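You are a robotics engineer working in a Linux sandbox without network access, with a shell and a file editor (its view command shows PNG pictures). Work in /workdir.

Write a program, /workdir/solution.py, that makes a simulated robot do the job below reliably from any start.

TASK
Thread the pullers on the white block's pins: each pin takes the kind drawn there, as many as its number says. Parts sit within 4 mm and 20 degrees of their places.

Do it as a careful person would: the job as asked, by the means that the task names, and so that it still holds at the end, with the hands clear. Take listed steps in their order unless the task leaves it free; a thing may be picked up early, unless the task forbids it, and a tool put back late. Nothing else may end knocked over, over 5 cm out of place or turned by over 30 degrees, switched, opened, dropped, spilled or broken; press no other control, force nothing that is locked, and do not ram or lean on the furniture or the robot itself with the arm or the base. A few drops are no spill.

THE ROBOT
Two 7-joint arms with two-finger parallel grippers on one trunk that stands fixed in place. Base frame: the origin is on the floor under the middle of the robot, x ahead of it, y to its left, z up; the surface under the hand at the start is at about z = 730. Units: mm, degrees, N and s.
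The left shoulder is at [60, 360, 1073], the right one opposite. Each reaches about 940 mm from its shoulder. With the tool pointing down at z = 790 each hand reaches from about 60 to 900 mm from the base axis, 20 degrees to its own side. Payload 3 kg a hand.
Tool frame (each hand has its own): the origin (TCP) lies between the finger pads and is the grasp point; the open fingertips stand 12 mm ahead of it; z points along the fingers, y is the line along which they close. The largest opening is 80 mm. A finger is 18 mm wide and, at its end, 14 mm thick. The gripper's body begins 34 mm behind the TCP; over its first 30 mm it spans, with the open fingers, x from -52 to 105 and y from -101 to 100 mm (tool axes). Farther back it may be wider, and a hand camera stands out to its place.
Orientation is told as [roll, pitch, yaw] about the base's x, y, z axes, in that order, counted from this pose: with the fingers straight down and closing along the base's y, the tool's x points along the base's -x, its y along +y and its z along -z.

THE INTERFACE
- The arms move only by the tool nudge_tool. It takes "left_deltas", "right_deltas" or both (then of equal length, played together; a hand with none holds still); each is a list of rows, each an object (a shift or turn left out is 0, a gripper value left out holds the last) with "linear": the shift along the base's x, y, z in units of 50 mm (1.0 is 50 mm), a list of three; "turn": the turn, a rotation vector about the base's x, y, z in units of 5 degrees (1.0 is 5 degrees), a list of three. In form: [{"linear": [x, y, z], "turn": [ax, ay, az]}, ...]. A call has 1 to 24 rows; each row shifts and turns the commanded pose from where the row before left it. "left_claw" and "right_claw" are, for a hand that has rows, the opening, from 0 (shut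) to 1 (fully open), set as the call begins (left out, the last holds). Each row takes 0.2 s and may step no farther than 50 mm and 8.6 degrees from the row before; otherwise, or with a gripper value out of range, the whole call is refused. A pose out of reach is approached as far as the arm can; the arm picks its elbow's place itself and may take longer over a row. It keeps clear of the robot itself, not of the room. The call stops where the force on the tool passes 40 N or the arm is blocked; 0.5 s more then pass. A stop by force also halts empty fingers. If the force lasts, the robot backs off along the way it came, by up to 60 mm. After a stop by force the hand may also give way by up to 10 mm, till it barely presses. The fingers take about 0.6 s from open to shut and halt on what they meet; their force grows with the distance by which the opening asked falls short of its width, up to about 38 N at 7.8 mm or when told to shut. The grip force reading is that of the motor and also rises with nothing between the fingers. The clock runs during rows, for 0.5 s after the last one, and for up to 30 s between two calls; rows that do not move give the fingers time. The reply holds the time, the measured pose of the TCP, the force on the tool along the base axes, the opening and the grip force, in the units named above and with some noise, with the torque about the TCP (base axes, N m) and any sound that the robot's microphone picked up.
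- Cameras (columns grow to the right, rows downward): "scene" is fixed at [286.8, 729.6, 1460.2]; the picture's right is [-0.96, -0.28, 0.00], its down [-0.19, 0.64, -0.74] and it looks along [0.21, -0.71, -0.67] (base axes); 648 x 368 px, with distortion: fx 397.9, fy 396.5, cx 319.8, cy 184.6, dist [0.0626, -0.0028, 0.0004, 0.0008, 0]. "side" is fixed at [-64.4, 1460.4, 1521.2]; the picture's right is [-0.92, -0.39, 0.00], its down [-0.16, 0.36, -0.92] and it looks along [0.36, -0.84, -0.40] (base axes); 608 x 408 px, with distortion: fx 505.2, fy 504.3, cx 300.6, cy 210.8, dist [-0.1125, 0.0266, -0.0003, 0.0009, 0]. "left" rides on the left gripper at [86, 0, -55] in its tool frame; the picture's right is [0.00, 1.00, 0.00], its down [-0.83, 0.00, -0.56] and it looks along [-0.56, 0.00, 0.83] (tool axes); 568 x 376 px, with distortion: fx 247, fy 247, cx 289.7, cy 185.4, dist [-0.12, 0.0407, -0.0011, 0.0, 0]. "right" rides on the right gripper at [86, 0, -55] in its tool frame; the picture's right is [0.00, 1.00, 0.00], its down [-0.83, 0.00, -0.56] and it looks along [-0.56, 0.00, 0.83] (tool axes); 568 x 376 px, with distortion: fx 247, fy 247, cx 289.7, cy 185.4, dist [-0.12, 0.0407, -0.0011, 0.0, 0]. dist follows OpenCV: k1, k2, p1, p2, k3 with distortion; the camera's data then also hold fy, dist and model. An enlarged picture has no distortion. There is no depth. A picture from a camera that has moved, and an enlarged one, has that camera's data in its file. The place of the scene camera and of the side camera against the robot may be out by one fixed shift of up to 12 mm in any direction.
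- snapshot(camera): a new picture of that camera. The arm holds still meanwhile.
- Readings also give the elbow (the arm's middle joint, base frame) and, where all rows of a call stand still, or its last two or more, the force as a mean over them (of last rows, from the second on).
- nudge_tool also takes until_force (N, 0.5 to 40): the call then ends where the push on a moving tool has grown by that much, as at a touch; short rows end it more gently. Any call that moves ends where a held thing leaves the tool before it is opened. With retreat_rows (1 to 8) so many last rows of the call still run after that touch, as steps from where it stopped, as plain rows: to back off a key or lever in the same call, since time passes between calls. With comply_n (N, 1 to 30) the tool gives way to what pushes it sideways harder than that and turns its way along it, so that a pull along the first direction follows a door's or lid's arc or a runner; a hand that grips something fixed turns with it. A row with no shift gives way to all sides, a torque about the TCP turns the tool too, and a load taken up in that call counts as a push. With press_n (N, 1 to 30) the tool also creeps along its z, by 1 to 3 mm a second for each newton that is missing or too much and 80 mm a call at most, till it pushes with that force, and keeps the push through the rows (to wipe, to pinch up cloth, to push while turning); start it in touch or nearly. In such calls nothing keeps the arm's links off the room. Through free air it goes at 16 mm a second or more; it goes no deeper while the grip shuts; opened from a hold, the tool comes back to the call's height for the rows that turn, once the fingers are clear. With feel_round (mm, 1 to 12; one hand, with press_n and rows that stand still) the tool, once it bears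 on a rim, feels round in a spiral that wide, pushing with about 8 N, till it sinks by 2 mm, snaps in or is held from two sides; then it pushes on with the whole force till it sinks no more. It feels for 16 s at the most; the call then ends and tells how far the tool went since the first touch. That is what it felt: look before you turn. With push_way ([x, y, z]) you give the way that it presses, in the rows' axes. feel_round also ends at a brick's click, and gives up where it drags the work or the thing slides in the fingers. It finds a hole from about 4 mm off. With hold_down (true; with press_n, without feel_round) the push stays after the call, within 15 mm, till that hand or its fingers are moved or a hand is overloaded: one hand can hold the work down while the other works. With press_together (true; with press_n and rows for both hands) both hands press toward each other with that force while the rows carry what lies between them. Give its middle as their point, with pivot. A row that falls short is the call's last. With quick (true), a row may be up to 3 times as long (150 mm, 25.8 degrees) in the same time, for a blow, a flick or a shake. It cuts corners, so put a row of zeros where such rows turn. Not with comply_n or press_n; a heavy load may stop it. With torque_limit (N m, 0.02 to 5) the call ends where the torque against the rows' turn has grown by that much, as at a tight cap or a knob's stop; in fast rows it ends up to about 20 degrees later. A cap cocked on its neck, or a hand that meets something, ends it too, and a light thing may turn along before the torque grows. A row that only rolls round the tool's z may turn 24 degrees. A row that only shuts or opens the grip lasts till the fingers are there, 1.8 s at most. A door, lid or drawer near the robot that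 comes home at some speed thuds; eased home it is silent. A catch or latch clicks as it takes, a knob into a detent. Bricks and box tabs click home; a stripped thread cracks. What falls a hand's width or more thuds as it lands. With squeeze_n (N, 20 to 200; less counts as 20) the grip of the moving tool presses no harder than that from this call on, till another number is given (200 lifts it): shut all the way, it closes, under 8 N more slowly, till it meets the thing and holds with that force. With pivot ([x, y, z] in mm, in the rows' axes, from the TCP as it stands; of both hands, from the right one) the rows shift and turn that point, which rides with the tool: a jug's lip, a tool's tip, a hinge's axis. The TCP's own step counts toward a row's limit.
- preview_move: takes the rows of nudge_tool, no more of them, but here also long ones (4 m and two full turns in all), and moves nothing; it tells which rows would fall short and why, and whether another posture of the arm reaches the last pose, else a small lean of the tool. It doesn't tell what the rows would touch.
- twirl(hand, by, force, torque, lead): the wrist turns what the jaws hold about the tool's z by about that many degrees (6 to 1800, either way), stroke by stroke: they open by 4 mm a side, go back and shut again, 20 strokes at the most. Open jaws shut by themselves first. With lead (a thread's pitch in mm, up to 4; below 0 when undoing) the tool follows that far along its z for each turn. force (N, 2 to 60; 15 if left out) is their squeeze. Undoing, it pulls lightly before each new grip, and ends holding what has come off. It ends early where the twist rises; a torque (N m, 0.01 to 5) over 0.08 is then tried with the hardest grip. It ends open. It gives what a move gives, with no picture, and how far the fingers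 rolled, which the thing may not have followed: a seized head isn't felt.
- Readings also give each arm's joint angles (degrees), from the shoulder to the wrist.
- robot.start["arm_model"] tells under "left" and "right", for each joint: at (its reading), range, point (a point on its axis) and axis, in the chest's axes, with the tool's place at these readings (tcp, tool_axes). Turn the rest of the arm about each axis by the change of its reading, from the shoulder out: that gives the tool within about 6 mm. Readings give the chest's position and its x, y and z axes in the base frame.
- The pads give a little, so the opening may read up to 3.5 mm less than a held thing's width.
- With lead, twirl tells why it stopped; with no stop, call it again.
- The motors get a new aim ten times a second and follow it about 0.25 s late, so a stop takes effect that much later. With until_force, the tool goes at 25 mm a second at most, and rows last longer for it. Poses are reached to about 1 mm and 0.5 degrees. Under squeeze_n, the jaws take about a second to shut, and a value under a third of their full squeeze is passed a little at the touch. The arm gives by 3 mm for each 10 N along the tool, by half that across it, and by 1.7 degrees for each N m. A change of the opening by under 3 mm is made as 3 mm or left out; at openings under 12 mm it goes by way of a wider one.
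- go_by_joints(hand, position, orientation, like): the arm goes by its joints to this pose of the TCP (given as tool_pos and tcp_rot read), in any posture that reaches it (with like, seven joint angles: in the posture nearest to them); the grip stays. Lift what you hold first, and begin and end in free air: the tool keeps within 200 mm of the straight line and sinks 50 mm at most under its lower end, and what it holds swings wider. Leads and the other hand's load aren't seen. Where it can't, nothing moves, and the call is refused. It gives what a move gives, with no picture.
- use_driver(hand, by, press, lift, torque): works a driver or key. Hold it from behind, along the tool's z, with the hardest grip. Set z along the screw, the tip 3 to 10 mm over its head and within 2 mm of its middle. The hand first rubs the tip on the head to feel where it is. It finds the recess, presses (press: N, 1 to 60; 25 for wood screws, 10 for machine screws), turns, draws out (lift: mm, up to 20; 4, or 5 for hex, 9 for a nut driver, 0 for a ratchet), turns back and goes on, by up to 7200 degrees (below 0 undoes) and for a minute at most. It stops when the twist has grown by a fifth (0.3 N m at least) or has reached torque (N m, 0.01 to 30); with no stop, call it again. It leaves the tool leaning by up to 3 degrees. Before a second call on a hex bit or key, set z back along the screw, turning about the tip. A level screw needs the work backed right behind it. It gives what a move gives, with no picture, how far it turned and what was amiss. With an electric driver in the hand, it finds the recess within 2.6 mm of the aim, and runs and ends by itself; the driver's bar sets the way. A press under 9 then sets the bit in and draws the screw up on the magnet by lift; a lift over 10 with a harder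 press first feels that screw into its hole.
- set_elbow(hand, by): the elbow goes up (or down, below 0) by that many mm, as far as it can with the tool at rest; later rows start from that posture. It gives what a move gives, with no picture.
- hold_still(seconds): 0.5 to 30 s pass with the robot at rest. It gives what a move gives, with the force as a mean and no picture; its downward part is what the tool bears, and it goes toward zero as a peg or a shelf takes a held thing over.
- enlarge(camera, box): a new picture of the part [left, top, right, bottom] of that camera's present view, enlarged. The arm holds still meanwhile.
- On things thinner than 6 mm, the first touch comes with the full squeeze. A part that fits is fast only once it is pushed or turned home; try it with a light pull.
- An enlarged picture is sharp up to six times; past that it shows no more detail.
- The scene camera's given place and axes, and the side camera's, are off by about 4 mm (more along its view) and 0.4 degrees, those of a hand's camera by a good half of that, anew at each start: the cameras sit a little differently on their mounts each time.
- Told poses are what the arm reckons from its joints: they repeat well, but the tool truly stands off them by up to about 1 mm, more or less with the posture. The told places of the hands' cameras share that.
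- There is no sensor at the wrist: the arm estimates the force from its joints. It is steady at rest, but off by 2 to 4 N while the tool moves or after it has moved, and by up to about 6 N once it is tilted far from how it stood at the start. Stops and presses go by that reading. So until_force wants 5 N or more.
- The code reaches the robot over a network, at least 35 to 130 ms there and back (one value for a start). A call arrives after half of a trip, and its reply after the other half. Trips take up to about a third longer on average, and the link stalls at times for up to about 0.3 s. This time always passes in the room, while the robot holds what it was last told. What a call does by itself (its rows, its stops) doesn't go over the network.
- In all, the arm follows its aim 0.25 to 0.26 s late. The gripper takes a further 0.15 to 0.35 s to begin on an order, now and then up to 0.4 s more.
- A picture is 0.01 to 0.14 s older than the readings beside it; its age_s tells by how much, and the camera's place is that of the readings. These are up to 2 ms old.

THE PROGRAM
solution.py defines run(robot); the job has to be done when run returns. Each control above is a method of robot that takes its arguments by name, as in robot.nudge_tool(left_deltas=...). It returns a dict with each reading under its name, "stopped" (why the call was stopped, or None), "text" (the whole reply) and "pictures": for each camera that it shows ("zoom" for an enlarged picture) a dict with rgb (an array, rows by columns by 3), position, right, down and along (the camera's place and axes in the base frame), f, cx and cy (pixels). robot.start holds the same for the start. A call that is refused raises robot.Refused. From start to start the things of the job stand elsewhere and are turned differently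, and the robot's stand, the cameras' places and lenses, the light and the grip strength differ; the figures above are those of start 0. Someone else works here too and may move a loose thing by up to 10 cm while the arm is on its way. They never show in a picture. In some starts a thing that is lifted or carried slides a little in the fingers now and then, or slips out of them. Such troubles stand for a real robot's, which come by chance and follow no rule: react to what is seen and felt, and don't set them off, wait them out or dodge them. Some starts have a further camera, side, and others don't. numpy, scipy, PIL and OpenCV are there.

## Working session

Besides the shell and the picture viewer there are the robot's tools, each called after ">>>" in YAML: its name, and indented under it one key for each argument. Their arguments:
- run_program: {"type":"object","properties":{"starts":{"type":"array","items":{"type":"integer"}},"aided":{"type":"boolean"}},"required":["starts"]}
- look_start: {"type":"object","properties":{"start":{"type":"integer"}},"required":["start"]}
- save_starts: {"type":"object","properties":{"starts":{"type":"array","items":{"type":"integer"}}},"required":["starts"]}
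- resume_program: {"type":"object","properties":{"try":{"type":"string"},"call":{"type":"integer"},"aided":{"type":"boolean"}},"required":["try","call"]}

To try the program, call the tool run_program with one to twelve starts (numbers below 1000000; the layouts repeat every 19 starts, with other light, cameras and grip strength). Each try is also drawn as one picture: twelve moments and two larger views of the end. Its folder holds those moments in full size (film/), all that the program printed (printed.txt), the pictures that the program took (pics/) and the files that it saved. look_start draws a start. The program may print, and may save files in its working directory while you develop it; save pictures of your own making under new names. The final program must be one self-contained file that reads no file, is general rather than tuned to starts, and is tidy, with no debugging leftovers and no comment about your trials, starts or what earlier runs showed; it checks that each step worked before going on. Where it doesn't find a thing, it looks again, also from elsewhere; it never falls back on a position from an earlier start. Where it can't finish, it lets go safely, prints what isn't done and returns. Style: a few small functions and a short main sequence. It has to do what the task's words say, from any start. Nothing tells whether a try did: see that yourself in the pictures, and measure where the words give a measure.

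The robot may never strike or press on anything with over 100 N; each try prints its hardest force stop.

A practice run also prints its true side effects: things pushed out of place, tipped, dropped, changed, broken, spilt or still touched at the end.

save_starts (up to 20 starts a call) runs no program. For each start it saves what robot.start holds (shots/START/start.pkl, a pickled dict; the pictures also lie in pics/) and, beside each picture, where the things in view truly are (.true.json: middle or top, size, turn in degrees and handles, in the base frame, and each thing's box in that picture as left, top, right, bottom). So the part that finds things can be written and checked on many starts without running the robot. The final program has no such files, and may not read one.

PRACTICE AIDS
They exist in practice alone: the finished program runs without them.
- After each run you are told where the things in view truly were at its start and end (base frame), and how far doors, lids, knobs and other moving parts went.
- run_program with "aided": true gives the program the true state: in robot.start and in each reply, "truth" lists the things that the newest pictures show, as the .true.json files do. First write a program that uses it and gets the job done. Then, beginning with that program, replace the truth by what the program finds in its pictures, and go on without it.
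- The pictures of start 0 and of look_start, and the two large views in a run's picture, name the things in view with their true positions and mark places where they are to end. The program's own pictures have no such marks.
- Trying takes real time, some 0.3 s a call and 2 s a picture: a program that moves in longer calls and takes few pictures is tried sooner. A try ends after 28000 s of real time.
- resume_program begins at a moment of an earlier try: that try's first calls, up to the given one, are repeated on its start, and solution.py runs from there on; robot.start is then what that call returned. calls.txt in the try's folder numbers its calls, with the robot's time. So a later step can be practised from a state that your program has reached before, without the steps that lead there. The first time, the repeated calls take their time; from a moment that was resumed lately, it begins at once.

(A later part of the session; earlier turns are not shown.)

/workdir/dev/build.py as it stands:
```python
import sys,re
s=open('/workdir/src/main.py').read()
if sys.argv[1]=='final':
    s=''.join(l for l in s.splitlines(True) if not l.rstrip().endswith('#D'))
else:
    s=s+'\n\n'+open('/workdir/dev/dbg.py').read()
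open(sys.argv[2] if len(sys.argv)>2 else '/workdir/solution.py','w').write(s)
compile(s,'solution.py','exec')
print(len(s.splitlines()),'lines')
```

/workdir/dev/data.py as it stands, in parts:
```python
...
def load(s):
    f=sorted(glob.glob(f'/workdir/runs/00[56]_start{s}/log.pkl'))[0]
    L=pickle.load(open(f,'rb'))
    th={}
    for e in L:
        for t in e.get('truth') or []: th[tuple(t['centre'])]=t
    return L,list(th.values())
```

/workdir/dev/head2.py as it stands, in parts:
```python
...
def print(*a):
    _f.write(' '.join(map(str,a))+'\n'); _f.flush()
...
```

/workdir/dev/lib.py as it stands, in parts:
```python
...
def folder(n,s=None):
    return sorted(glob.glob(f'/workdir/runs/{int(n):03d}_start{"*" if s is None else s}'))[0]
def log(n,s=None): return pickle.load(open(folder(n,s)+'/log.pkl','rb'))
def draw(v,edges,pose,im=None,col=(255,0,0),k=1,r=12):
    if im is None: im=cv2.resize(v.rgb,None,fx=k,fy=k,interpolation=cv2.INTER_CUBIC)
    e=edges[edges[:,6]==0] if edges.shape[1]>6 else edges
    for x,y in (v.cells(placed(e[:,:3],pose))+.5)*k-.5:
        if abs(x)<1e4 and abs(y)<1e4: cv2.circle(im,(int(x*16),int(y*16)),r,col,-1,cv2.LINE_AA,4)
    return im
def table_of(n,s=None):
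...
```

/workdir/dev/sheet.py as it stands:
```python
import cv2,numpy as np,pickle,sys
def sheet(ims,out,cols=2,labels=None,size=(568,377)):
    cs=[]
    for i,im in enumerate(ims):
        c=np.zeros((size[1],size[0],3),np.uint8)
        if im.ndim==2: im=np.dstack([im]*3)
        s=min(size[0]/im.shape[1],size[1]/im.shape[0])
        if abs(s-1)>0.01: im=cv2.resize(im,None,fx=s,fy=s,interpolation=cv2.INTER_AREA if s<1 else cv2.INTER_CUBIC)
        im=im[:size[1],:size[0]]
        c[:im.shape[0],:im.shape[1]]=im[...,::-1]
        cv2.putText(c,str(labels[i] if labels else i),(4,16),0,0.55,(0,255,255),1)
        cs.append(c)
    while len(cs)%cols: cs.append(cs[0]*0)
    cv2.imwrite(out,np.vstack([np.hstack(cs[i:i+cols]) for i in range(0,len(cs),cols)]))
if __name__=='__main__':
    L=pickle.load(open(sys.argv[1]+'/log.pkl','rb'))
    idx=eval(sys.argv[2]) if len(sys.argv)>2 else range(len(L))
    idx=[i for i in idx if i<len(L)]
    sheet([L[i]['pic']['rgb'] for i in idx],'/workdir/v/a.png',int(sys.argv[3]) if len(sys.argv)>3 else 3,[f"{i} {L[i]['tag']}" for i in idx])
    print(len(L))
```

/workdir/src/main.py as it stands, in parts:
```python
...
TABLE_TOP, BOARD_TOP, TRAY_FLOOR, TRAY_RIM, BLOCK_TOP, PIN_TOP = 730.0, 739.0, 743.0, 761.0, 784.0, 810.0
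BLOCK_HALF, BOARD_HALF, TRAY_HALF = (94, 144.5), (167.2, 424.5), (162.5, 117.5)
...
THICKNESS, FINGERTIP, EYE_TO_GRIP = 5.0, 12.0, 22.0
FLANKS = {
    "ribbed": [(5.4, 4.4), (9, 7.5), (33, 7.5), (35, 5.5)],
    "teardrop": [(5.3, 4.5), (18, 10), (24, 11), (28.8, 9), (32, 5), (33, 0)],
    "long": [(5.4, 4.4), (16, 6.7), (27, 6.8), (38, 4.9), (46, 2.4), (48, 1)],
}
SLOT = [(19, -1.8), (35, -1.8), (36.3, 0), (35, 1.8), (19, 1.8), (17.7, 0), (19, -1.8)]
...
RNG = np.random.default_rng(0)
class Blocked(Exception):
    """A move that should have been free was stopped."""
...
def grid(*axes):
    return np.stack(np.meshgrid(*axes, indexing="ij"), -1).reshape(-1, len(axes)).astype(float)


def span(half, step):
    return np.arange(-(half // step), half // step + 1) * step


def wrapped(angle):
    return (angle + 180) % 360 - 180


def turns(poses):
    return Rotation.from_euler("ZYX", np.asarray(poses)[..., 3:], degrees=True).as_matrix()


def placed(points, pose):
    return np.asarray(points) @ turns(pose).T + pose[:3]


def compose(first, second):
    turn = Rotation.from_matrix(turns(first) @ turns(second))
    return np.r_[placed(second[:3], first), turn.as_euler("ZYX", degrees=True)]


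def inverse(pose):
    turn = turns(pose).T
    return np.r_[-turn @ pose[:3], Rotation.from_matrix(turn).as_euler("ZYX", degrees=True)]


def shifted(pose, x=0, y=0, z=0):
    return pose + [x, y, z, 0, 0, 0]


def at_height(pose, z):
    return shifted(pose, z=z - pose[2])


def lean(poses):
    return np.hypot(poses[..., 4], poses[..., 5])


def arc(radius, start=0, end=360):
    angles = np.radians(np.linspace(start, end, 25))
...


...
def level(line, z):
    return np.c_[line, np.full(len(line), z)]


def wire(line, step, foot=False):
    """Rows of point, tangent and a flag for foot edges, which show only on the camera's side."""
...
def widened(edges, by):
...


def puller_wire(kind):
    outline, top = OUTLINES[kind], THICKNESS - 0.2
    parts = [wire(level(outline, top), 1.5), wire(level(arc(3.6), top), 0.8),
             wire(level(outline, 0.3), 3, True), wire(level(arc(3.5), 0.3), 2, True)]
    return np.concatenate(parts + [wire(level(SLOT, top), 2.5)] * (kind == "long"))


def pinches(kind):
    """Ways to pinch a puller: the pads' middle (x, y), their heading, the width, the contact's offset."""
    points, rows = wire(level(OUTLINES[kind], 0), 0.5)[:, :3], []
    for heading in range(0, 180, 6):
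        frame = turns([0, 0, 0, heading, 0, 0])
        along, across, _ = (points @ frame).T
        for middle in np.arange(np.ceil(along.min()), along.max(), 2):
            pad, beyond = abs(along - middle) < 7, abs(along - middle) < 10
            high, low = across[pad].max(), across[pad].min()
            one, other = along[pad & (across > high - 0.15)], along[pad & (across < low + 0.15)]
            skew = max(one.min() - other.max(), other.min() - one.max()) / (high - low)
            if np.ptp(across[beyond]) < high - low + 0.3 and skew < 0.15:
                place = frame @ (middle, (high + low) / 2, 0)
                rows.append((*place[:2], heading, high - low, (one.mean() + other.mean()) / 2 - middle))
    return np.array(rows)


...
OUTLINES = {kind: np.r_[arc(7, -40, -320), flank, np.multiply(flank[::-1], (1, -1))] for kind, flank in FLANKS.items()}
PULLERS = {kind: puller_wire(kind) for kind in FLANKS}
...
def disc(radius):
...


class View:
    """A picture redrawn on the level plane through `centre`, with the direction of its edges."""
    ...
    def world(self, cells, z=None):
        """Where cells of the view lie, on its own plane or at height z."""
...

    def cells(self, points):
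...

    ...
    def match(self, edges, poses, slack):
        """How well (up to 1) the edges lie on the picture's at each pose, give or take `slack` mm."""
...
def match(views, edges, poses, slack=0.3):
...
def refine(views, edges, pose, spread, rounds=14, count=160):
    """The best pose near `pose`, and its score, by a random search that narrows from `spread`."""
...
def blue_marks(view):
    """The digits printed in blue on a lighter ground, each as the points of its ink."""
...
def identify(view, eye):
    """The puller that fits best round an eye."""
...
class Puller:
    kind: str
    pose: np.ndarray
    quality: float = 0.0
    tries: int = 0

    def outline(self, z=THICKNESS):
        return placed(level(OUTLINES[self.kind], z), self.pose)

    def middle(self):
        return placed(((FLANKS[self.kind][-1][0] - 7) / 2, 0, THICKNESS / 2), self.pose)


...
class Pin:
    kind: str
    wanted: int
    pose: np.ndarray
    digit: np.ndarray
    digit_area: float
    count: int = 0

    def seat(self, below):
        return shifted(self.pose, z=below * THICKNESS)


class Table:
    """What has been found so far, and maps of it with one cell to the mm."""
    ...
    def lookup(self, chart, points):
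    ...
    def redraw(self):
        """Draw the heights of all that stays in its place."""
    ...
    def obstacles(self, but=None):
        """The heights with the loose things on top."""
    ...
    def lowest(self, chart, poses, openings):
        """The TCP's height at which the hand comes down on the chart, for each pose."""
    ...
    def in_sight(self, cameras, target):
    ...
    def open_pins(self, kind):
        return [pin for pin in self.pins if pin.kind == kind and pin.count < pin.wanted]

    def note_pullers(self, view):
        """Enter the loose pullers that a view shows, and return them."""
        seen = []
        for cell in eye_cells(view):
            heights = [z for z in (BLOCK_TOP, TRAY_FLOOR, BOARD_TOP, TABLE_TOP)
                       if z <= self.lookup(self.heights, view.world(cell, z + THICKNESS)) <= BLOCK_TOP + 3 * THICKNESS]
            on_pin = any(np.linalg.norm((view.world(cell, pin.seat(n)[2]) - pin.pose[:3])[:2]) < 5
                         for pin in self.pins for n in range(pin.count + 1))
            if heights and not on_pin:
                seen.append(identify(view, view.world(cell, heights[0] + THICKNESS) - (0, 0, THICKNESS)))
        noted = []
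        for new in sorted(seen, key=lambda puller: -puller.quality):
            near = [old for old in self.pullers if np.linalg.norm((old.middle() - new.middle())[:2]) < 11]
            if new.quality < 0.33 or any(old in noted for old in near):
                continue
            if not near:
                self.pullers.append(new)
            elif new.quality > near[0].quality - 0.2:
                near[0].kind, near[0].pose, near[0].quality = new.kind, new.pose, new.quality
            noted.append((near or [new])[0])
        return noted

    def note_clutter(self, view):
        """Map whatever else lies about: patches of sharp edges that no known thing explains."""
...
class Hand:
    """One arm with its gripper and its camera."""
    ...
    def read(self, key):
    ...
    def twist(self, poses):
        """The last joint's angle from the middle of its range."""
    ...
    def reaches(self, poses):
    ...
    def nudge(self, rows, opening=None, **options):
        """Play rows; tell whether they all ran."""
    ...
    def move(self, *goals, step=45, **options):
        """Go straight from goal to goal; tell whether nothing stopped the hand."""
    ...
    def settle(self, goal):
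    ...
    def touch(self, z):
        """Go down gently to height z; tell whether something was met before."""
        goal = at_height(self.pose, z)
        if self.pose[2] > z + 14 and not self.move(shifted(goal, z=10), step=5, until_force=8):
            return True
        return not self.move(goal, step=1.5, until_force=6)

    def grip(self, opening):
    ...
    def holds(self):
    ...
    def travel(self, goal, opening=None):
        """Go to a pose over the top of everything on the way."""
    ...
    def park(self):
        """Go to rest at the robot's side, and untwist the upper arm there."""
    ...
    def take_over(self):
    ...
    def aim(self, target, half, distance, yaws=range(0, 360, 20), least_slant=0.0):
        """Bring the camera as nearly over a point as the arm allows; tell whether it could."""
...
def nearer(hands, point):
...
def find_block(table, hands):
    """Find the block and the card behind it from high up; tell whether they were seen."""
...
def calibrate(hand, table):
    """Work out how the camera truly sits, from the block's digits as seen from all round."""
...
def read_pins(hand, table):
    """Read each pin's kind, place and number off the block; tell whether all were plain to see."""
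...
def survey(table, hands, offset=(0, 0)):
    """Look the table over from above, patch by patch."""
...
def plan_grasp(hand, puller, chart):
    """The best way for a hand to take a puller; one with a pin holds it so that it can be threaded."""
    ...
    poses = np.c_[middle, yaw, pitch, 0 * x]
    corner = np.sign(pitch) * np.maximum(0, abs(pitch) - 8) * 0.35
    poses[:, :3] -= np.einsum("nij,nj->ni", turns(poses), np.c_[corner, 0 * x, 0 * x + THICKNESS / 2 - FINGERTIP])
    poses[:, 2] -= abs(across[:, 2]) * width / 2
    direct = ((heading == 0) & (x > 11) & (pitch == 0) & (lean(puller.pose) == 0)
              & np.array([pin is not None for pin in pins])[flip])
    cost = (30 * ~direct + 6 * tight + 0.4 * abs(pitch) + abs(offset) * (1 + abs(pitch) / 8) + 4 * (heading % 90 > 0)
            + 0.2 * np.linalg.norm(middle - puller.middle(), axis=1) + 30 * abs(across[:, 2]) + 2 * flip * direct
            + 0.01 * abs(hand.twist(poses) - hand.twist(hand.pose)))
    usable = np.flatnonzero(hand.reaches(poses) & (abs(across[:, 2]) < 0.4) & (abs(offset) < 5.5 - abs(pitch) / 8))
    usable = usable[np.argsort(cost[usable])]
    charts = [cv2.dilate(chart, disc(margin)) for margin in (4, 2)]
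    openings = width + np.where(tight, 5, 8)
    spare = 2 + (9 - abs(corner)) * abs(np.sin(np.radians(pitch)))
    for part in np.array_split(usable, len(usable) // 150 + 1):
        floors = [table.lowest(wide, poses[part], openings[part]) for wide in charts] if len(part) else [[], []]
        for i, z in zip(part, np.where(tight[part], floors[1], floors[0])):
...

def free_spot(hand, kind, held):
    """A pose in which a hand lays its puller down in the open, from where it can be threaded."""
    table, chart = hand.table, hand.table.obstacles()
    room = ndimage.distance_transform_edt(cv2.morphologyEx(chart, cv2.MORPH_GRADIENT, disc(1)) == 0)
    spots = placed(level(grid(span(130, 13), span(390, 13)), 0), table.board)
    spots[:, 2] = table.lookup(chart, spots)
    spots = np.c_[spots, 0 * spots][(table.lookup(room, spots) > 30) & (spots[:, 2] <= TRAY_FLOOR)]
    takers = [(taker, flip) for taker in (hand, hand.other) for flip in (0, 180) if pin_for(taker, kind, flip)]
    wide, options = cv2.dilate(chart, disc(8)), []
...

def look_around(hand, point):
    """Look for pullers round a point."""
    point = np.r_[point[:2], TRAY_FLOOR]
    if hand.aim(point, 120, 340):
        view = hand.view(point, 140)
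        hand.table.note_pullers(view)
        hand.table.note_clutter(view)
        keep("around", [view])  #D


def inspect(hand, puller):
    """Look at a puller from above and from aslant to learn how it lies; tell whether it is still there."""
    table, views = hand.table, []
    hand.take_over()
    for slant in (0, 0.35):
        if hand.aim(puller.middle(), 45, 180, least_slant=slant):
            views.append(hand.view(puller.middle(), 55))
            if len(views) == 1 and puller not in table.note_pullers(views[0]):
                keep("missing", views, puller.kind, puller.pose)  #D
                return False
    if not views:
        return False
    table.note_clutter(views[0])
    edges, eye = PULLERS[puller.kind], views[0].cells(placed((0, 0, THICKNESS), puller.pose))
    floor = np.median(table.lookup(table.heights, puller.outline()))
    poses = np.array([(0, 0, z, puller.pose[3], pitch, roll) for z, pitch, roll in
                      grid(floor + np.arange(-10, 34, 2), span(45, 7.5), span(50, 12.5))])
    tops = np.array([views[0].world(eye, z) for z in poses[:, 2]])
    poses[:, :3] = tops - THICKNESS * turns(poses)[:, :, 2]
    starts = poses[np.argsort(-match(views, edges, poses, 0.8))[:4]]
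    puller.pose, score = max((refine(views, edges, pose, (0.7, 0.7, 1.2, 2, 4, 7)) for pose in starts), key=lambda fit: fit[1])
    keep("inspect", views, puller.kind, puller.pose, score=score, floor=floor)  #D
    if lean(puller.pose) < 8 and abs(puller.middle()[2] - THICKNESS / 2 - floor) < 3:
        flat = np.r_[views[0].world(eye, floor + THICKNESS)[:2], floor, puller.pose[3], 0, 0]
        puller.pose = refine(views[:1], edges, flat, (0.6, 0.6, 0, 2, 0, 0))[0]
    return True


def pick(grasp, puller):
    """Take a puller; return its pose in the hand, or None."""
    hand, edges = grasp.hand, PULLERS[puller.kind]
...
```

View /workdir/v/a.png

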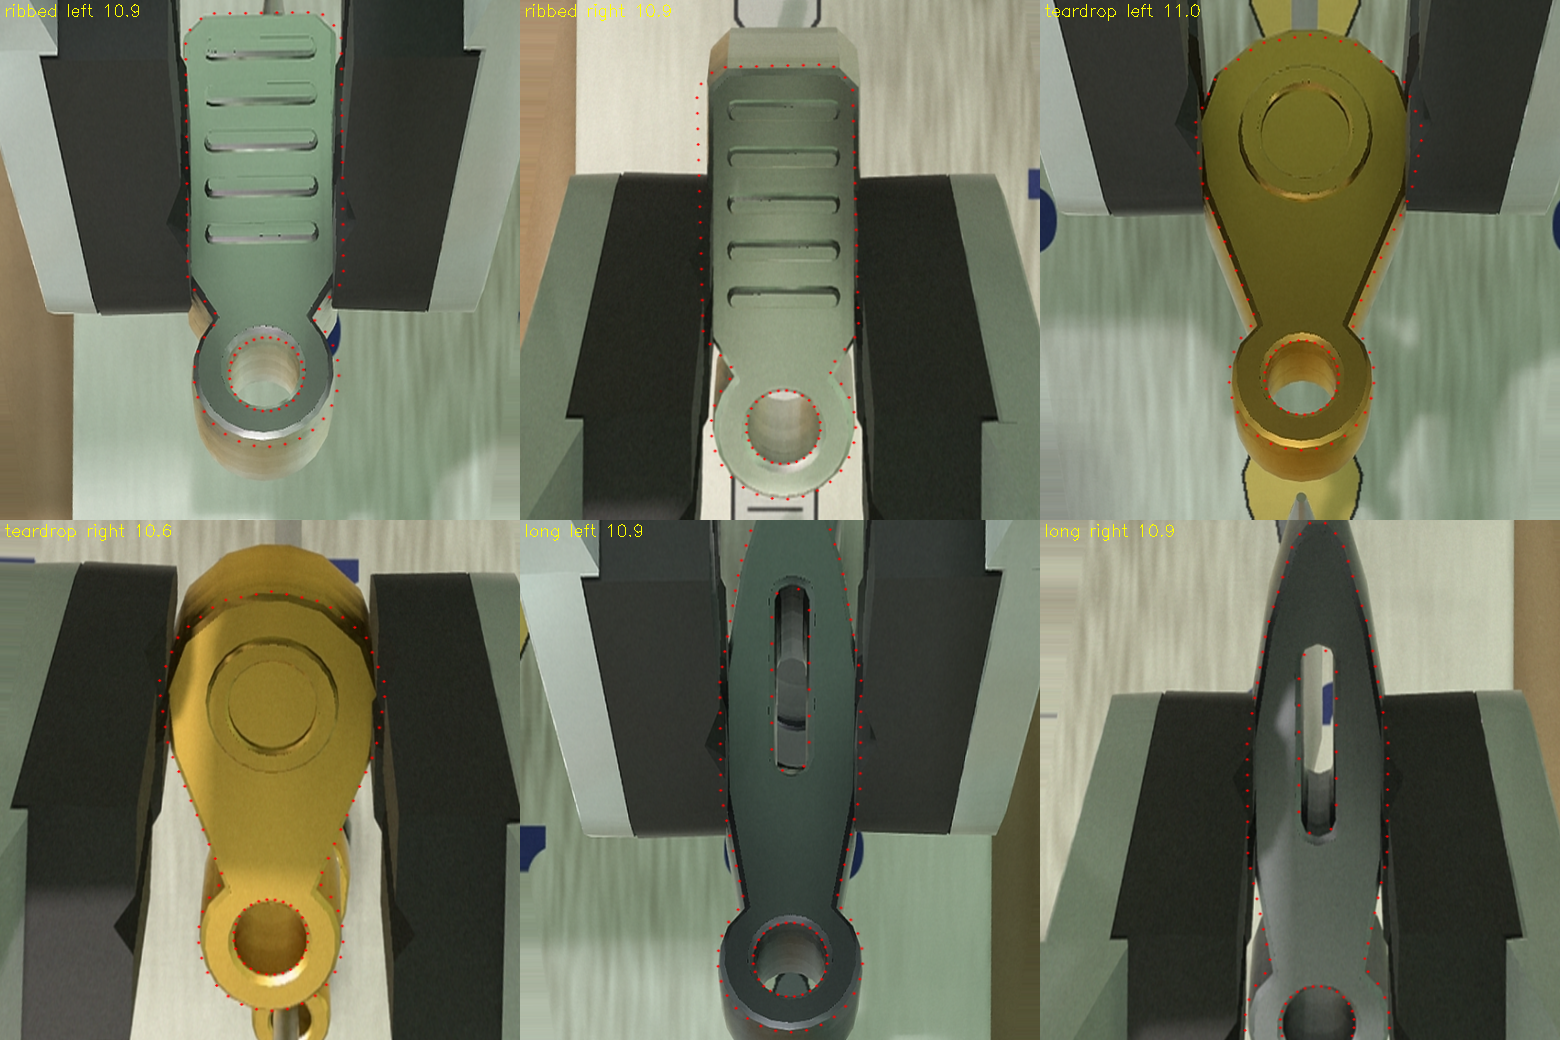

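```bash
cd /workdir && cat > /tmp/a.py <<'E'
import sys,time; sys.path.insert(0,'/workdir/dev')
from lib import *
from multiprocessing import Pool
L=log(10)
def model(kind,layers,foot=.6):
    o=OUTLINES[kind]; parts=[]
    for b,z in layers:
        parts+=[widened(wire(level(o,z),1.5),-b),wire(level(arc(3.5+b),z),.8)]+[widened(wire(level(SLOT,z),2.5),-b)]*(kind=='long')
    return np.concatenate(parts+[wire(level(o,foot),3/len(layers),True),wire(level(arc(3.5),foot),2/len(layers),True)])
def mk(a,sc):
    a=list(a)
    if sc:
        v=View(*a); a[4]=min(sc,v.scale)
    return View(*a)
def job(x):
    k,layers,sc=x
    V=[(mk(e['views'][0],sc),compose(e['hand'],e['pose'])) for e in L if e['tag']=='held' and e['kind']==k]
    H=[(mk(e['views'][0],sc),e['pose']) for e in L if e['tag']=='hover' and e['kind']==k and lean(e['pose'])==0][:6]
    T=[(mk(e['views'][0],sc),np.r_[e['pose'][:2],e['floor'],e['pose'][3],0,0]) for e in L if e['tag']=='inspect' and e['kind']==k and lean(e['pose'])<8][:6]
    m=model(k,layers); out=[]
    for S in (V,H,T):
        R=[]
        for v,p in S:
            q,s=refine([v],m,p,(1,1,0,2,0,0)); f,fs=refine([v],m,q,(1,1,1,1,4,2),20)
            R.append((s,fs,(f-q)[2],lean(f)))
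        out.append(np.r_[np.mean(R,0),np.std(R,0)[2]])
    return x,out
J=[(k,l,sc) for k in FLANKS for l in([(0,4.4)],[(.15,4.55)],[(0,4.4),(.6,5)]) for sc in(None,5)]
with Pool(2) as p:
    for x,o in p.imap(job,J): print(x[0][:4],x[1],x[2],*o)
E
OMP_NUM_THREADS=1 python3 /tmp/a.py
```

```text
ribb [(0, 4.4)] None [ 0.66  0.72 -3.1   2.42  0.93] [ 0.72  0.74 -0.68  0.8   0.3 ] [ 0.79  0.81 -1.44  3.42  0.45]
ribb [(0, 4.4)] 5 [ 0.55  0.59 -2.47  1.76  0.57] [ 0.72  0.73 -0.78  1.01  0.3 ] [ 0.79  0.81 -1.44  3.42  0.45]
ribb [(0.15, 4.55)] None [ 0.7   0.75 -1.42  1.33  0.65] [ 0.75  0.75 -0.06  0.81  0.61] [ 0.77  0.77 -0.13  5.76  0.21]
ribb [(0.15, 4.55)] 5 [ 0.57  0.61 -1.38  1.42  0.68] [ 0.74  0.75 -0.18  0.87  0.5 ] [ 0.77  0.77 -0.13  5.76  0.21]
ribb [(0, 4.4), (0.6, 5)] None [ 0.65  0.68 -1.25  0.85  0.51] [ 0.67  0.68 -0.81  0.8   0.36] [ 0.64  0.66 -0.51  4.1   0.39]
ribb [(0, 4.4), (0.6, 5)] 5 [ 0.53  0.55 -1.52  1.19  0.51] [ 0.67  0.67 -0.96  0.84  0.31] [ 0.64  0.66 -0.51  4.1   0.39]
tear [(0, 4.4)] None [ 0.73  0.78 -1.3   1.58  0.74] [ 0.77  0.79 -1.8   2.09  1.2 ] [ 0.69  0.69 -2.29  3.57  1.61]
tear [(0, 4.4)] 5 [ 0.58  0.62 -1.67  1.88  1.18] [ 0.76  0.78 -1.83  1.72  0.98] [ 0.69  0.69 -2.29  3.57  1.61]
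tear [(0.15, 4.55)] None [ 0.75  0.8  -1.63  2.    1.29] [ 0.78  0.78 -1.49  1.45  1.47] [ 0.71  0.71 -2.18  3.03  1.24]
tear [(0.15, 4.55)] 5 [ 0.6   0.64 -1.58  2.15  1.29] [ 0.78  0.78 -1.33  1.26  0.88] [ 0.71  0.71 -2.18  3.03  1.24]
tear [(0, 4.4), (0.6, 5)] None [ 0.69  0.74 -1.57  1.77  0.6 ] [ 0.71  0.72 -1.74  2.04  1.27] [0.63 0.65 0.96 3.94 1.16]
tear [(0, 4.4), (0.6, 5)] 5 [ 0.55  0.58 -1.44  1.67  0.95] [ 0.71  0.72 -1.69  1.76  0.81] [0.63 0.65 0.96 3.94 1.16]
long [(0, 4.4)] None [ 0.65  0.67 -1.95  3.37  1.47] [ 0.73  0.75 -2.01  3.3   1.05] [ 0.65  0.69 -3.99  3.95  1.81]
long [(0, 4.4)] 5 [ 0.55  0.57 -1.67  2.24  1.53] [ 0.74  0.76 -2.83  3.69  1.34] [ 0.65  0.69 -3.6   3.67  1.56]
long [(0.15, 4.55)] None [ 0.64  0.66 -1.81  2.5   1.54] [ 0.76  0.76 -1.3   1.75  1.13] [ 0.67  0.7  -2.85  3.7   1.64]
long [(0.15, 4.55)] 5 [ 0.55  0.56 -0.8   1.56  0.98] [ 0.76  0.76 -1.56  2.15  1.62] [ 0.67  0.7  -2.83  3.67  1.62]
long [(0, 4.4), (0.6, 5)] None [ 0.58  0.6  -0.41  0.84  0.47] [ 0.65  0.65 -0.84  3.43  1.9 ] [ 0.56  0.57 -1.49  4.63  0.77]
long [(0, 4.4), (0.6, 5)] 5 [ 0.5   0.5  -0.43  1.14  0.5 ] [ 0.67  0.67 -1.59  3.47  0.96] [ 0.56  0.57 -1.24  4.34  0.74]
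```

```bash
cd /workdir && python3 - <<'E'
s=open('src/main.py').read()
def rep(a,b):
    global s
    assert s.count(a)==1,(s.count(a),a)
    s=s.replace(a,b)
def between(a,b,new):
    global s
    i=s.index(a); j=s.index(b,i) if b else len(s)
    s=s[:i]+new+s[j:]
between('def puller_wire(kind):','def pinches','''def puller_wire(kind):
    outline, top = OUTLINES[kind], THICKNESS - 0.45
    parts = [widened(wire(level(outline, top), 1.5), -0.15), wire(level(arc(3.65), top), 0.8),
             wire(level(outline, 0.6), 3, True), wire(level(arc(3.5), 0.6), 2, True)]
    return np.concatenate(parts + [wire(level(SLOT, top), 2.5)] * (kind == "long"))


''')
rep('''    tries: int = 0
''','''    tries: int = 0
    misses: int = 0
''')
rep('''    count: int = 0

    def seat''','''    count: int = 0
    in_doubt: bool = False

    def seat''')
rep('''        return [pin for pin in self.pins if pin.kind == kind and pin.count < pin.wanted]
''','''        return [pin for pin in self.pins if pin.kind == kind and pin.count < pin.wanted and not pin.in_doubt]

    def on_block(self, point, margin=0):
        return (abs(placed(point[:3], inverse(self.block))[:2]) < np.add(BLOCK_HALF, margin)).all()

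    def doubt(self, point):
        """Distrust the count of the pin nearest to a mishap over the block."""
        if self.on_block(point):
            min(self.pins, key=lambda pin: np.linalg.norm((placed((12, 0, 0), pin.pose) - point[:3])[:2])).in_doubt = True
''')
between('''            heights = [z for z in (BLOCK_TOP, TRAY_FLOOR''','        noted = []','''            floor = next(z for z in (BLOCK_TOP, TRAY_FLOOR, BOARD_TOP, TABLE_TOP)
                         if z <= self.lookup(self.heights, view.world(cell, z + THICKNESS)))
            puller = identify(view, view.world(cell, floor + THICKNESS) - (0, 0, THICKNESS))
            if not any(np.linalg.norm((view.world(cell, pin.seat(n)[2]) - pin.pose[:3])[:2]) < 5
                       and abs(wrapped(puller.pose[3] - pin.pose[3])) < 13
                       for pin in self.pins if pin.count <= pin.wanted for n in range(pin.count + 1)):
                seen.append(puller)
''')
rep('''        return not self.move(goal, step=1.5, until_force=6)''','''        return not self.move(goal, step=1.2, until_force=6)''')
rep('''            + 0.01 * abs(hand.twist(poses) - hand.twist(hand.pose)))''','''            + 0.01 * abs(hand.twist(poses) - hand.twist(hand.pose)) + RNG.uniform(0, 12 * puller.misses, len(x)))''')
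rep('''def free_spot(hand, kind, held):''','''def plan_drag(hand, puller, chart):
    """A pose with the shut fingertips on a puller's back, and the way to draw it into the open."""
    table, outline = hand.table, puller.outline(0)
    high = chart > outline[:, 2].min() + 3
    room = ndimage.distance_transform_edt(~high) - ndimage.distance_transform_edt(high)
    ways, lengths = level(arc(1)[:-1], 0), np.arange(0, 160, 6)
    gaps = table.lookup(room, outline + ways[:, None, None] * lengths[:, None, None]).min(2)
    free = np.logical_and.accumulate(gaps > min(gaps[0, 0], 3) - 1.5, axis=1)
    worth = np.where(free, gaps.clip(max=25) - 0.1 * lengths, -99)[:, 5:].max(1)
    ahead, here = ways @ turns(table.board)[:, 0], placed(puller.middle(), inverse(table.board))[0]
    worth[here + 36 * ahead < min(here, -BOARD_HALF[0]) - 1] = -99
    options = grid(span(9, 3), span(6, 3), range(0, 360, 15), span(16, 8))
    backs = placed(level(options[:, :2] + (19, 0), THICKNESS), puller.pose)
    poses = np.c_[backs, options[:, 2:], np.zeros(len(options))]
    poses[:, :3] += np.einsum("nij,nj->ni", turns(poses), np.c_[-8 * np.sign(options[:, 3]), 0 * backs[:, 0], 0 * backs[:, 0] + FINGERTIP])
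    cost = np.hypot(options[:, 0], 2 * options[:, 1]) + abs(options[:, 3]) + 0.01 * abs(hand.twist(poses) - hand.twist(hand.pose))
    poses = poses[[i for i in np.argsort(cost) if abs(options[i, 1]) < 6 or options[i, 3] == 0]]
    wide = cv2.dilate(chart, disc(2))

    def passing(poses, shift):
        moved = poses + np.r_[shift, 0, 0, 0]
        return poses[hand.reaches(moved) & (table.lowest(wide, moved, np.zeros(len(poses))) < poses[:, 2] - 1.5)]

    poses = np.concatenate([passing(part, (0, 0, 0)) for part in np.array_split(poses, 12)])[:150]
    for index in np.argsort(-worth)[:(worth > -50).sum()]:
        fitting = poses
        for length in (6, 12, 24, 36):
            fitting = passing(fitting, ways[index] * length) if len(fitting) else fitting
        if len(fitting):
            return fitting[0], ways[index] * 36
    return None


def free_spot(hand, kind, held):''')
between('def look_around(hand, point):',None,'''def look_around(hand, point):
    """Look for pullers round a point."""
    point = np.r_[point[:2], TRAY_FLOOR]
    if hand.aim(point, 120, 340):
        view = hand.view(point, 140)
        hand.table.note_pullers(view)
        hand.table.note_clutter(view)
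        keep("around", [view])  #D


def inspect(hand, puller):
    """Look closely at how a puller lies; tell whether it is still there."""
    table = hand.table
    hand.take_over()
    if not hand.aim(puller.middle(), 45, 180):
        return False
    above = hand.view(puller.middle(), 55)
    if puller not in table.note_pullers(above):
        keep("missing", [above], puller.kind, puller.pose)  #D
        return False
    table.note_clutter(above)
    edges, eye = PULLERS[puller.kind], above.cells(placed((0, 0, THICKNESS), puller.pose))
    floor = np.median(table.lookup(table.heights, puller.outline()))
    flat = np.r_[above.world(eye, floor + THICKNESS)[:2], floor, puller.pose[3], 0, 0]
    flat, flat_score = refine([above], edges, flat, (0.6, 0.6, 0, 2, 0, 0))
    ground = table.lookup(cv2.dilate(table.obstacles(but=puller), disc(6)), placed(edges[:, :3], flat))
    puller.pose = flat
    keep("above", [above], puller.kind, flat, score=flat_score, ground=np.ptp(ground))  #D
    if (np.ptp(ground) > 0 or flat_score < 0.5 or puller.misses) and hand.aim(puller.middle(), 40, 170, least_slant=0.35):
        aslant = hand.view(puller.middle(), 45)
        tilted, score = fit_tilted([above, aslant], edges, eye, flat)
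        again, again_score = refine([aslant], edges, flat, (0.7, 0.7, 0, 1, 0, 0))
        if np.linalg.norm((again - flat)[:2]) > 2 or (flat_score + again_score) / 2 < score - 0.01:
            puller.pose = tilted
        keep("inspect", [above, aslant], puller.kind, tilted, score=score, floor=floor, flat=(flat_score + again_score) / 2, off=np.linalg.norm((again - flat)[:2]), chose="flat" if puller.pose is flat else "TILTED")  #D
    return True


def fit_tilted(views, edges, eye, flat):
    """The best pose, and its score, with the eye anywhere on its ray in the first view."""
    options = grid(flat[2] + np.arange(-8, 36, 2), [flat[3]], span(45, 7.5), span(50, 12.5))
    poses = np.c_[[views[0].world(eye, z) for z in options[:, 0]], options[:, 1:]]
    poses[:, :3] -= THICKNESS * turns(poses)[:, :, 2]
    starts = poses[np.argsort(-match(views, edges, poses, 0.8))[:4]]
    return max((refine(views, edges, pose, (0.7, 0.7, 1.2, 2, 4, 7)) for pose in starts), key=lambda fit: fit[1])


def come_over(hand, pose, opening, puller):
    """Bring the hand over a pose at a puller; return the pose put right by a last look, or None."""
    hand.take_over()
    hover = at_height(pose, max(pose[2] + 40, BLOCK_TOP + FINGERTIP + 8))
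    hand.travel(hover, opening)
    view = hand.view(puller.middle(), 35)
    seen, score = refine([view], PULLERS[puller.kind], puller.pose, (1.2, 1.2, 0, 1.5, 0, 0))
    keep("hover", [view], puller.kind, seen, score=score, by=(seen - puller.pose)[[0, 1, 3]])  #D
    if score > 0.4 and np.linalg.norm((seen - puller.pose)[:2]) < 4:
        pose, puller.pose = shifted(pose, *(seen - puller.pose)[:2]), seen
    elif hand.table.in_sight(view.place, puller.outline()[::6, None]).all():
        return None
    hand.settle(at_height(pose, hover[2] - 10))
    return pose


def pick(grasp, puller):
    """Take a puller and lift it; return its pose in the hand, or None."""
    hand, held = grasp.hand, None
    pose = come_over(hand, grasp.pose, grasp.opening, puller)
    if pose is None:
        return None
    if hand.touch(pose[2] + 0.8):
        dbg("   TOUCHED", wrapped(hand.pose - pose), hand.read("force"))  #D
        hand.move(shifted(hand.pose, z=1))
    if hand.pose[2] < pose[2] + 4:
        hand.grip(0)
        dbg("   shut", hand.read("finger_gap"), grasp.width, hand.read("finger_force"), wrapped(hand.pose - pose))  #D
        if hand.holds() and abs(hand.read("finger_gap") - grasp.width + 1) < 5:
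            held = compose(inverse(hand.pose), puller.pose)
        else:
            hand.grip(grasp.opening)
    hand.move(shifted(hand.pose, z=30), step=10)
    return held


def drag(hand, puller, chart):
    """Draw a puller that the fingers can't get round into the open; tell whether there was a way."""
    plan = plan_drag(hand, puller, chart)
    dbg("   DRAG", *(plan or ["none"]))  #D
    pose = plan and come_over(hand, plan[0], 0, puller)
    if pose is None:
        return False
    if hand.touch(pose[2] - 6) and hand.pose[2] < pose[2] + 4:
        dbg("   on it", wrapped(hand.pose - pose))  #D
        hand.nudge([{}] * 3 + [{"linear": (plan[1] / 9 / 50).tolist()}] * 9, press_n=8)
        puller.pose, puller.misses = shifted(puller.pose, *0.6 * plan[1]), 0
    hand.move(shifted(hand.pose, z=30), step=10)
    return True


def see_held(hand, kind, held):
    """The puller's pose in the hand as the camera sees it, or None if it no longer lies level there."""
    pose = compose(hand.pose, held)
    view = hand.view(Puller(kind, pose).middle(), 33, past_fingers=True)
    pose, score = refine([view], PULLERS[kind], pose, (1.5, 1, 0, 3, 0, 0))
    free, free_score = refine([view], PULLERS[kind], pose, (1, 0.5, 1, 1, 4, 2))
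    keep("held", [view], kind, compose(inverse(hand.pose), pose), score=score, prior=held, hand=hand.pose, name=hand.name, free=free - pose, free_score=free_score, gap=hand.read("finger_gap"))  #D
    if score < 0.45 or lean(free) > 8 or free_score > score + 0.12:
        dbg("   SLID")  #D
        return None
    return compose(inverse(hand.pose), pose)


def see_pin(hand, pin, pose):
    """A pin's next seat by this hand's own camera, from the digit beside it; None if that isn't there."""
    camera = pin.digit + placed((-50, 0, 0), np.r_[0, 0, 0, pose[3:]])
    hand.travel(at_height(shifted(pose, *(camera - placed(hand.camera, pose))), PIN_TOP + FINGERTIP + 25))
    view = hand.view(pin.digit, 30)
    keep("digit", [view], pose=pin.pose, marks=[(np.round(ink.mean(0) - pin.digit, 1)[:2].tolist(), round(len(ink) / view.scale ** 2 / pin.digit_area, 2)) for ink in blue_marks(view)])  #D
    for ink in blue_marks(view):
        shift = ink.mean(0) - pin.digit
        if np.linalg.norm(shift) < 8 and abs(len(ink) / view.scale ** 2 / pin.digit_area - 1) < 0.25:
            return shifted(pin.seat(pin.count), *shift[:2])
    dbg("   NO DIGIT")  #D
    return None


def see_seated(hand, pin, seat):
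    """Tell whether a puller is seen lying on its seat."""
    view = hand.view(Puller(pin.kind, seat).middle(), 35)
    pose, score = refine([view], PULLERS[pin.kind], seat, (1, 1, 0, 3, 0, 0))
    keep("seated", [view], pin.kind, pose, score=score, off=(pose - seat)[[0, 1, 3]])  #D
    return score > 0.45 and np.linalg.norm((pose - seat)[:2]) < 3 and abs(pose[3] - seat[3]) < 10


def thread(hand, pin, held):
    """Bring the held puller's eye down over its pin and let go; tell whether it sits right."""
    seat = see_pin(hand, pin, compose(pin.pose, inverse(held)))
    held = None if seat is None else see_held(hand, pin.kind, held)
    if held is None:
        return False
    goal = compose(seat, inverse(held * (1, 1, 1, 1, 0, 0)))
    over = shifted(goal, z=PIN_TOP + 7 - seat[2])
    if not hand.move(over):
        raise Blocked(hand.reply["stopped"])
    hand.settle(over)
    for _ in range(4):
        hand.touch(goal[2] - 1.5)
        dbg("   threading", wrapped(hand.pose - goal), hand.read("force"), hand.read("finger_gap"), (hand.reply["stopped"] or "")[28:70])  #D
        if not goal[2] + 1.5 < hand.pose[2] < over[2] - 12 or not hand.holds():
            break
        hand.move(shifted(hand.pose, *np.multiply(hand.read("force")[:2], 0.1)))
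    seated = abs(hand.pose[2] - goal[2]) < 2.5
    if seated:
        hand.grip(hand.read("finger_gap") + 10)
    hand.move(at_height(hand.pose, over[2]), step=10)
    return seated and see_seated(hand, pin, seat)


def set_down(hand, puller, held):
    """Lay the held puller down where it is easy to take again."""
    pose, puller.pose = free_spot(hand, puller.kind, held) or (compose(puller.pose, inverse(held)), puller.pose)
    dbg("   set down", pose, puller.pose)  #D
    hand.travel(shifted(pose, z=35))
    hand.touch(pose[2])
    hand.grip(hand.read("finger_gap") + 10)
    hand.move(shifted(pose, z=40))


def feel_stack(hand, pin):
    """Count the pullers on a pin by touching the top one."""
    hand.take_over()
    poses = np.array([compose(pin.pose, np.array([EYE_TO_GRIP, 0, FINGERTIP, yaw, 0, 0])) for yaw in (0, 180, 90, 270)])
    pose = poses[hand.reaches(poses).argmax()]
    hand.travel(shifted(pose, z=35), 0)
    hand.grip(0)
    hand.touch(pose[2] + pin.wanted * THICKNESS + 3)
    hand.move(shifted(pose, z=-2), step=1.2, until_force=6)
    dbg("   FELT", pin.kind, pin.count, hand.pose[2] - pose[2])  #D
    pin.count, pin.in_doubt = max(0, round((hand.pose[2] - pose[2]) / THICKNESS)), False
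    hand.move(shifted(pose, z=40))
    hand.table.redraw()
    if pin.count > pin.wanted:
        hand.table.pullers.append(Puller(pin.kind, pin.seat(pin.count - 1)))


def deliver(grasp, puller, held):
    """Put the held puller on its pin, or else down in the open; look for it if it gets lost."""
    hand, table = grasp.hand, grasp.hand.table
    try:
        if grasp.pin and hand.holds() and thread(hand, grasp.pin, held):
            grasp.pin.count += 1
            table.redraw()
            return
        if hand.holds():
            set_down(hand, puller, held)
            table.pullers.append(puller)
            return
    except Blocked as trouble:
        dbg("   BLOCKED", trouble, hand.pose, hand.read("finger_gap"))  #D
        if hand.holds():
            set_down(hand, puller, held)
    dbg("   LOST", hand.pose)  #D
    table.doubt(hand.pose)
    look_around(hand, hand.pose)


def fetch(table, hands, puller):
    """Bring one puller a step on: onto its pin if a hand can so take it, else into the open."""
    puller.tries += 1
    hand = nearer(hands, puller.middle())
    dbg("FETCH", puller.kind, puller.middle(), "try", puller.tries, hand.name)  #D
    if not inspect(hand, puller):
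        table.pullers.remove(puller)
        look_around(hand, puller.middle())
        return
    table.doubt(puller.middle())
    chart = table.obstacles(but=puller)
    grasp = min(filter(None, (plan_grasp(each, puller, chart) for each in (hand, hand.other))),
                key=lambda grasp: grasp.cost + 8 * (grasp.hand is not hand), default=None)
    if (grasp is None or puller.misses > 1) and drag(hand, puller, chart) or grasp is None:
        return
    dbg("   grasp", grasp.hand.name, grasp.pose, grasp.width, grasp.opening, grasp.cost, "direct" if grasp.pin else "indirect")  #D
    held = pick(grasp, puller)
    if held is None:
        dbg("   PICK FAILED")  #D
        puller.misses += 1
    else:
        puller.misses = 0
        table.pullers.remove(puller)
        deliver(grasp, puller, held)


def next_puller(table):
    """The next puller to fetch: any astray on the block, then kind by kind across the table."""
    kinds = list(FLANKS)
    wanted = [puller for puller in table.pullers
              if puller.tries < 12 and (table.open_pins(puller.kind) or table.on_block(puller.middle()))]
    return min(wanted, default=None, key=lambda puller: (
        puller.tries // 5, not table.on_block(puller.middle()), kinds.index(puller.kind),
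        puller.pose[1] * (-1) ** kinds.index(puller.kind)))


def fill_pins(table, hands):
    """Fetch pullers till no known one is of use."""
    for _ in range(200):
        puller, doubtful = next_puller(table), [pin for pin in table.pins if pin.in_doubt]
        try:
            if doubtful and not (puller and table.on_block(puller.middle())):
                feel_stack(nearer(hands, doubtful[0].digit), doubtful[0])
            elif puller:
                fetch(table, hands, puller)
            else:
                return
        except Blocked as trouble:
            dbg("   BLOCKED IN LOOP", trouble, hands[0].pose, hands[1].pose)  #D
            if any(hand.holds() for hand in hands):
                raise


def check_block(table, hands):
    """Look the block over once more; tell whether every pin is full and nothing lies askew on it."""
    centre = placed((0, 0, BLOCK_TOP), table.block)
    for y in (-70, 70):
        target = placed((0, y, BLOCK_TOP), table.block)
        hand = nearer(hands, centre)
        hand.take_over()
        if hand.aim(target, 90, 250, (0, 180)):
            view = hand.view(target, np.array([100, 110]))
            table.note_pullers(view)
            keep("end", [view], left=len(table.pullers))  #D
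    return next_puller(table) is None and all(pin.count == pin.wanted for pin in table.pins)


def run(robot):
    table = Table()
    hands = [Hand(robot, name, table) for name in ("left", "right")]
    hands[0].other, hands[1].other = hands[1], hands[0]
    find_block(table, hands)
    for hand in hands[::-1]:
        calibrate(hand, table)
    read_pins(hands[0], table)
    for offset in ((0, 0), (60, 90), (-40, -80)):
        survey(table, hands, offset)
        dump(table, hands)  #D
        fill_pins(table, hands)
        if check_block(table, hands):
            break
    dbg("END", [(pin.count, pin.wanted) for pin in table.pins], sum(pin.count for pin in table.pins))  #D
    for hand in hands:
        hand.park()
''')
open('src/main.py','w').write(s)

open('dev/dbg.py','w').write('''import pickle as _pickle, traceback as _tb, time as _time
_LOG=[]; _OUT=[]; _N=[0,0.,0]
def _fmt(a):
    if isinstance(a,np.ndarray): return '['+' '.join(f'{x:.1f}' for x in a.ravel())+']'
    if isinstance(a,(float,np.floating)): return f'{a:.2f}'
    return str(a)
def dbg(*a):
    if _OUT: _OUT[0].write(f'{_N[0]:4d} {_N[1]:6.1f} '+' '.join(map(_fmt,a))+'\\n'); _OUT[0].flush()
def keep(tag,views,kind=None,pose=None,**more):
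    if not _OUT: return
    dbg(f'  #{len(_LOG)} {tag}',kind,pose,*[x for k,v in more.items() if k!='hand' for x in (k,v)])
    _LOG.append(dict(tag=tag,kind=kind,pose=None if pose is None else np.array(pose),call=_N[0],views=[({k:x for k,x in v.args[0].items() if k!='rgb'},*v.args[1:]) for v in views],**more))
def dump(table,hands):
    import os
    if not os.path.exists('table.pkl'):
        st=dict(hands[0].robot.start); st['pictures']={k:st['pictures'][k] for k in('left','right')}
        _pickle.dump(dict(block=table.block,board=table.board,card=table.card,clutter=np.packbits(table.clutter),pins=[dict(vars(p)) for p in table.pins],pullers=[dict(vars(p)) for p in table.pullers],errors=[h.error for h in hands],start=st),open('table.pkl','wb'))
class _Spy:
    def __init__(s,robot): s._r=robot; s.start=robot.start; s.Refused=robot.Refused
    def __getattr__(s,name):
        def call(**kw):
            _N[0]+=1
            r=getattr(s._r,name)(**kw); _N[1]=r.get('time_s',_N[1])
            for p in (r.get('pictures') or {}).values(): p['n']=_N[2]; _N[2]+=1
            odd=[l for l in r['text'].split('\\n') if any(w in l for w in('reach','sound','hear','thud','left the','leaves','blocked','limit','slip','slid')) and 'every row' not in l]
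            if odd:
                h='left' if 'left_deltas' in kw or kw.get('hand')=='left' else 'right'
                dbg('    !',name,' | '.join(odd)[:200],r.get(h+'_tool_pos'),r.get(h+'_tcp_rot'),r.get(h+'_joint angles'))
            return r
        return call
_run=run
def run(robot):
    _OUT.append(open('out.txt','w'))
    try: _run(_Spy(robot))
    except Exception:
        dbg(_tb.format_exc()); raise
    finally:
        dbg('cpu',_time.process_time()); _pickle.dump(_LOG,open('log.pkl','wb'))
''')
l=open('dev/lib.py').read()
l=l.replace("def log(n,s=None): return pickle.load(open(folder(n,s)+'/log.pkl','rb'))","""class Pic(dict):
    def __missing__(p,k):
        if k!='rgb': raise KeyError(k)
        p[k]=cv2.imread(p['file'])[...,::-1].copy(); return p[k]
def log(n,s=None):
    f=folder(n,s); L=pickle.load(open(f+'/log.pkl','rb'))
    files=sorted([x for x in glob.glob(f+'/pics/*.png') if '/000_' not in x],key=lambda x:int(x.split('/')[-1].split('_')[0]))
    for e in L:
        e['views']=[(v[0] if 'rgb' in v[0] else Pic(v[0],file=files[v[0]['n']]),*v[1:]) for v in e['views']]
    return L
def show(n,s,idx,out='/workdir/v/a.png',cols=4,size=(380,380),raw=False):
    L=log(n,s); ims=[]; lab=[]
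    for i in idx:
        e=L[i]
        for a in e['views']:
            v=View(*a); im=v.rgb
            if raw: im=a[0]['rgb']
            elif e['kind'] and e['pose'] is not None: im=draw(v,PULLERS[e['kind']],compose(e['hand'],e['pose']) if 'hand' in e else e['pose'])
            ims.append(im); lab.append(f"{s}:{i} {e['tag']}")
    if out: sheet(ims,out,cols,lab,size=size)
    return ims,lab""")
open('dev/lib.py','w').write(l)
E
cat > /tmp/a.py <<'E'
import sys,time; sys.path.insert(0,'/workdir/dev')
from lib import *
t,hands=table_of(10)
for p in t.pullers:
    if lean(p.pose)<17: p.pose[4:]=0; p.pose[2]=np.median(t.lookup(t.heights,p.outline()))
for p in t.pullers:
    t0=time.time(); ch=t.obstacles(but=p); h=nearer(hands,p.middle())
    print(p.kind,p.middle(),p.pose[3:],plan_grasp(h,p,ch) is not None,plan_drag(h,p,ch),round(time.time()-t0,2), t.in_sight(p.middle()+(80,0,120),p.outline()[::6,None]).shape)
E
python3 /tmp/a.py; python3 dev/build.py dev
```

```text
ribbed [ 424.74 -321.18  732.5 ] [280.23   0.     0.  ] True (array([ 425.63, -326.1 ,  747.  ,    0.  ,    0.  ,    0.  ]), array([ -0., -36.,   0.])) 0.39 (6,)
teardrop [ 505.22 -335.86  745.5 ] [233.92   0.     0.  ] True (array([ 501.68, -340.7 ,  760.  ,  345.  ,    0.  ,    0.  ]), array([25.46, 25.46,  0.  ])) 0.31 (7,)
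long [ 578.   -326.39  754.49] [250.1  -26.88  -4.62] True (array([ 579.02, -324.14,  768.04,    0.  ,    0.  ,    0.  ]), array([-36.,   0.,   0.])) 0.29 (7,)
long [ 533.76 -419.93  745.5 ] [84.27  0.    0.  ] True (array([ 533.61, -421.43,  760.  ,  345.  ,    0.  ,    0.  ]), array([36.,  0.,  0.])) 0.3 (7,)
long [ 727.59 -328.33  745.5 ] [82.31  0.    0.  ] True (array([ 727.39, -329.82,  760.  ,  345.  ,    0.  ,    0.  ]), array([-31.18,  18.  ,   0.  ])) 0.3 (7,)
ribbed [ 682.81 -397.58  745.5 ] [273.39   0.     0.  ] True (array([ 683.1 , -402.57,  760.  ,  345.  ,    0.  ,    0.  ]), array([ 0., 36.,  0.])) 0.31 (6,)
teardrop [ 674.87 -455.81  745.5 ] [283.49   0.     0.  ] True (array([ 676.27, -461.65,  760.  ,  345.  ,    0.  ,    0.  ]), array([-31.18,  18.  ,   0.  ])) 0.3 (7,)
ribbed [ 742.05 -475.16  745.5 ] [184.81   0.     0.  ] False (array([ 737.07, -475.58,  760.  ,  270.  ,    0.  ,    0.  ]), array([-18.  ,  31.18,   0.  ])) 0.39 (6,)
ribbed [ 768.24 -110.08  741.5 ] [85.31  0.    0.  ] True (array([ 764.93, -113.82,  756.  ,    0.  ,    0.  ,    0.  ]), array([36.,  0.,  0.])) 0.28 (6,)
long [ 498.08 -220.43  741.5 ] [161.97   0.     0.  ] True (array([ 499.51, -220.9 ,  756.  ,    0.  ,    0.  ,    0.  ]), array([-9.32, 34.77,  0.  ])) 0.28 (7,)
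teardrop [498.58 -18.47 741.5 ] [210.74   0.     0.  ] True (array([493.43, -21.54, 756.  ,  30.  ,   0.  ,   0.  ]), array([-36.,   0.,   0.])) 0.29 (7,)
teardrop [490.11  43.98 741.5 ] [199.22   0.     0.  ] True (array([484.45,  42.01, 756.  , 330.  ,   0.  ,   0.  ]), array([-25.46, -25.46,   0.  ])) 0.29 (7,)
ribbed [749.37 150.   745.5 ] [294.89   0.     0.  ] False (array([751.48, 145.47, 760.  ,   0.  ,   0.  ,   0.  ]), array([-31.18,  18.  ,   0.  ])) 0.34 (6,)
ribbed [796.51 180.94 732.5 ] [72.91  0.    0.  ] True (array([803.39, 182.6 , 748.  , 330.  ,  -8.  ,   0.  ]), array([36.,  0.,  0.])) 0.29 (6,)
teardrop [716.47 364.58 732.5 ] [73.23  0.    0.  ] True (array([718.2 , 370.33, 747.  ,   0.  ,   0.  ,   0.  ]), array([ 0., 36.,  0.])) 0.32 (7,)
long [730.42 288.31 745.5 ] [173.09   0.     0.  ] True (array([731.91, 288.13, 760.  ,   0.  ,   0.  ,   0.  ]), array([ -9.32, -34.77,   0.  ])) 0.32 (7,)
teardrop [628.78 298.7  745.5 ] [353.26   0.     0.  ] True (array([634.74, 298.  , 760.  ,  75.  ,   0.  ,   0.  ]), array([-34.77,   9.32,   0.  ])) 0.32 (7,)
ribbed [586.55 249.94 745.5 ] [301.11   0.     0.  ] True (array([589.13, 245.66, 760.  ,   0.  ,   0.  ,   0.  ]), array([-25.46, -25.46,   0.  ])) 0.31 (6,)
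ribbed [472.5  362.27 732.5 ] [2.51 0.   0.  ] True (array([477.5 , 362.49, 747.  ,  90.  ,   0.  ,   0.  ]), array([25.46, 25.46,  0.  ])) 0.3 (6,)
long [482.8  269.86 745.5 ] [89.84  0.    0.  ] True (array([482.8 , 268.36, 760.  ,   0.  ,   0.  ,   0.  ]), array([36.,  0.,  0.])) 0.28 (7,)
1182 lines
```

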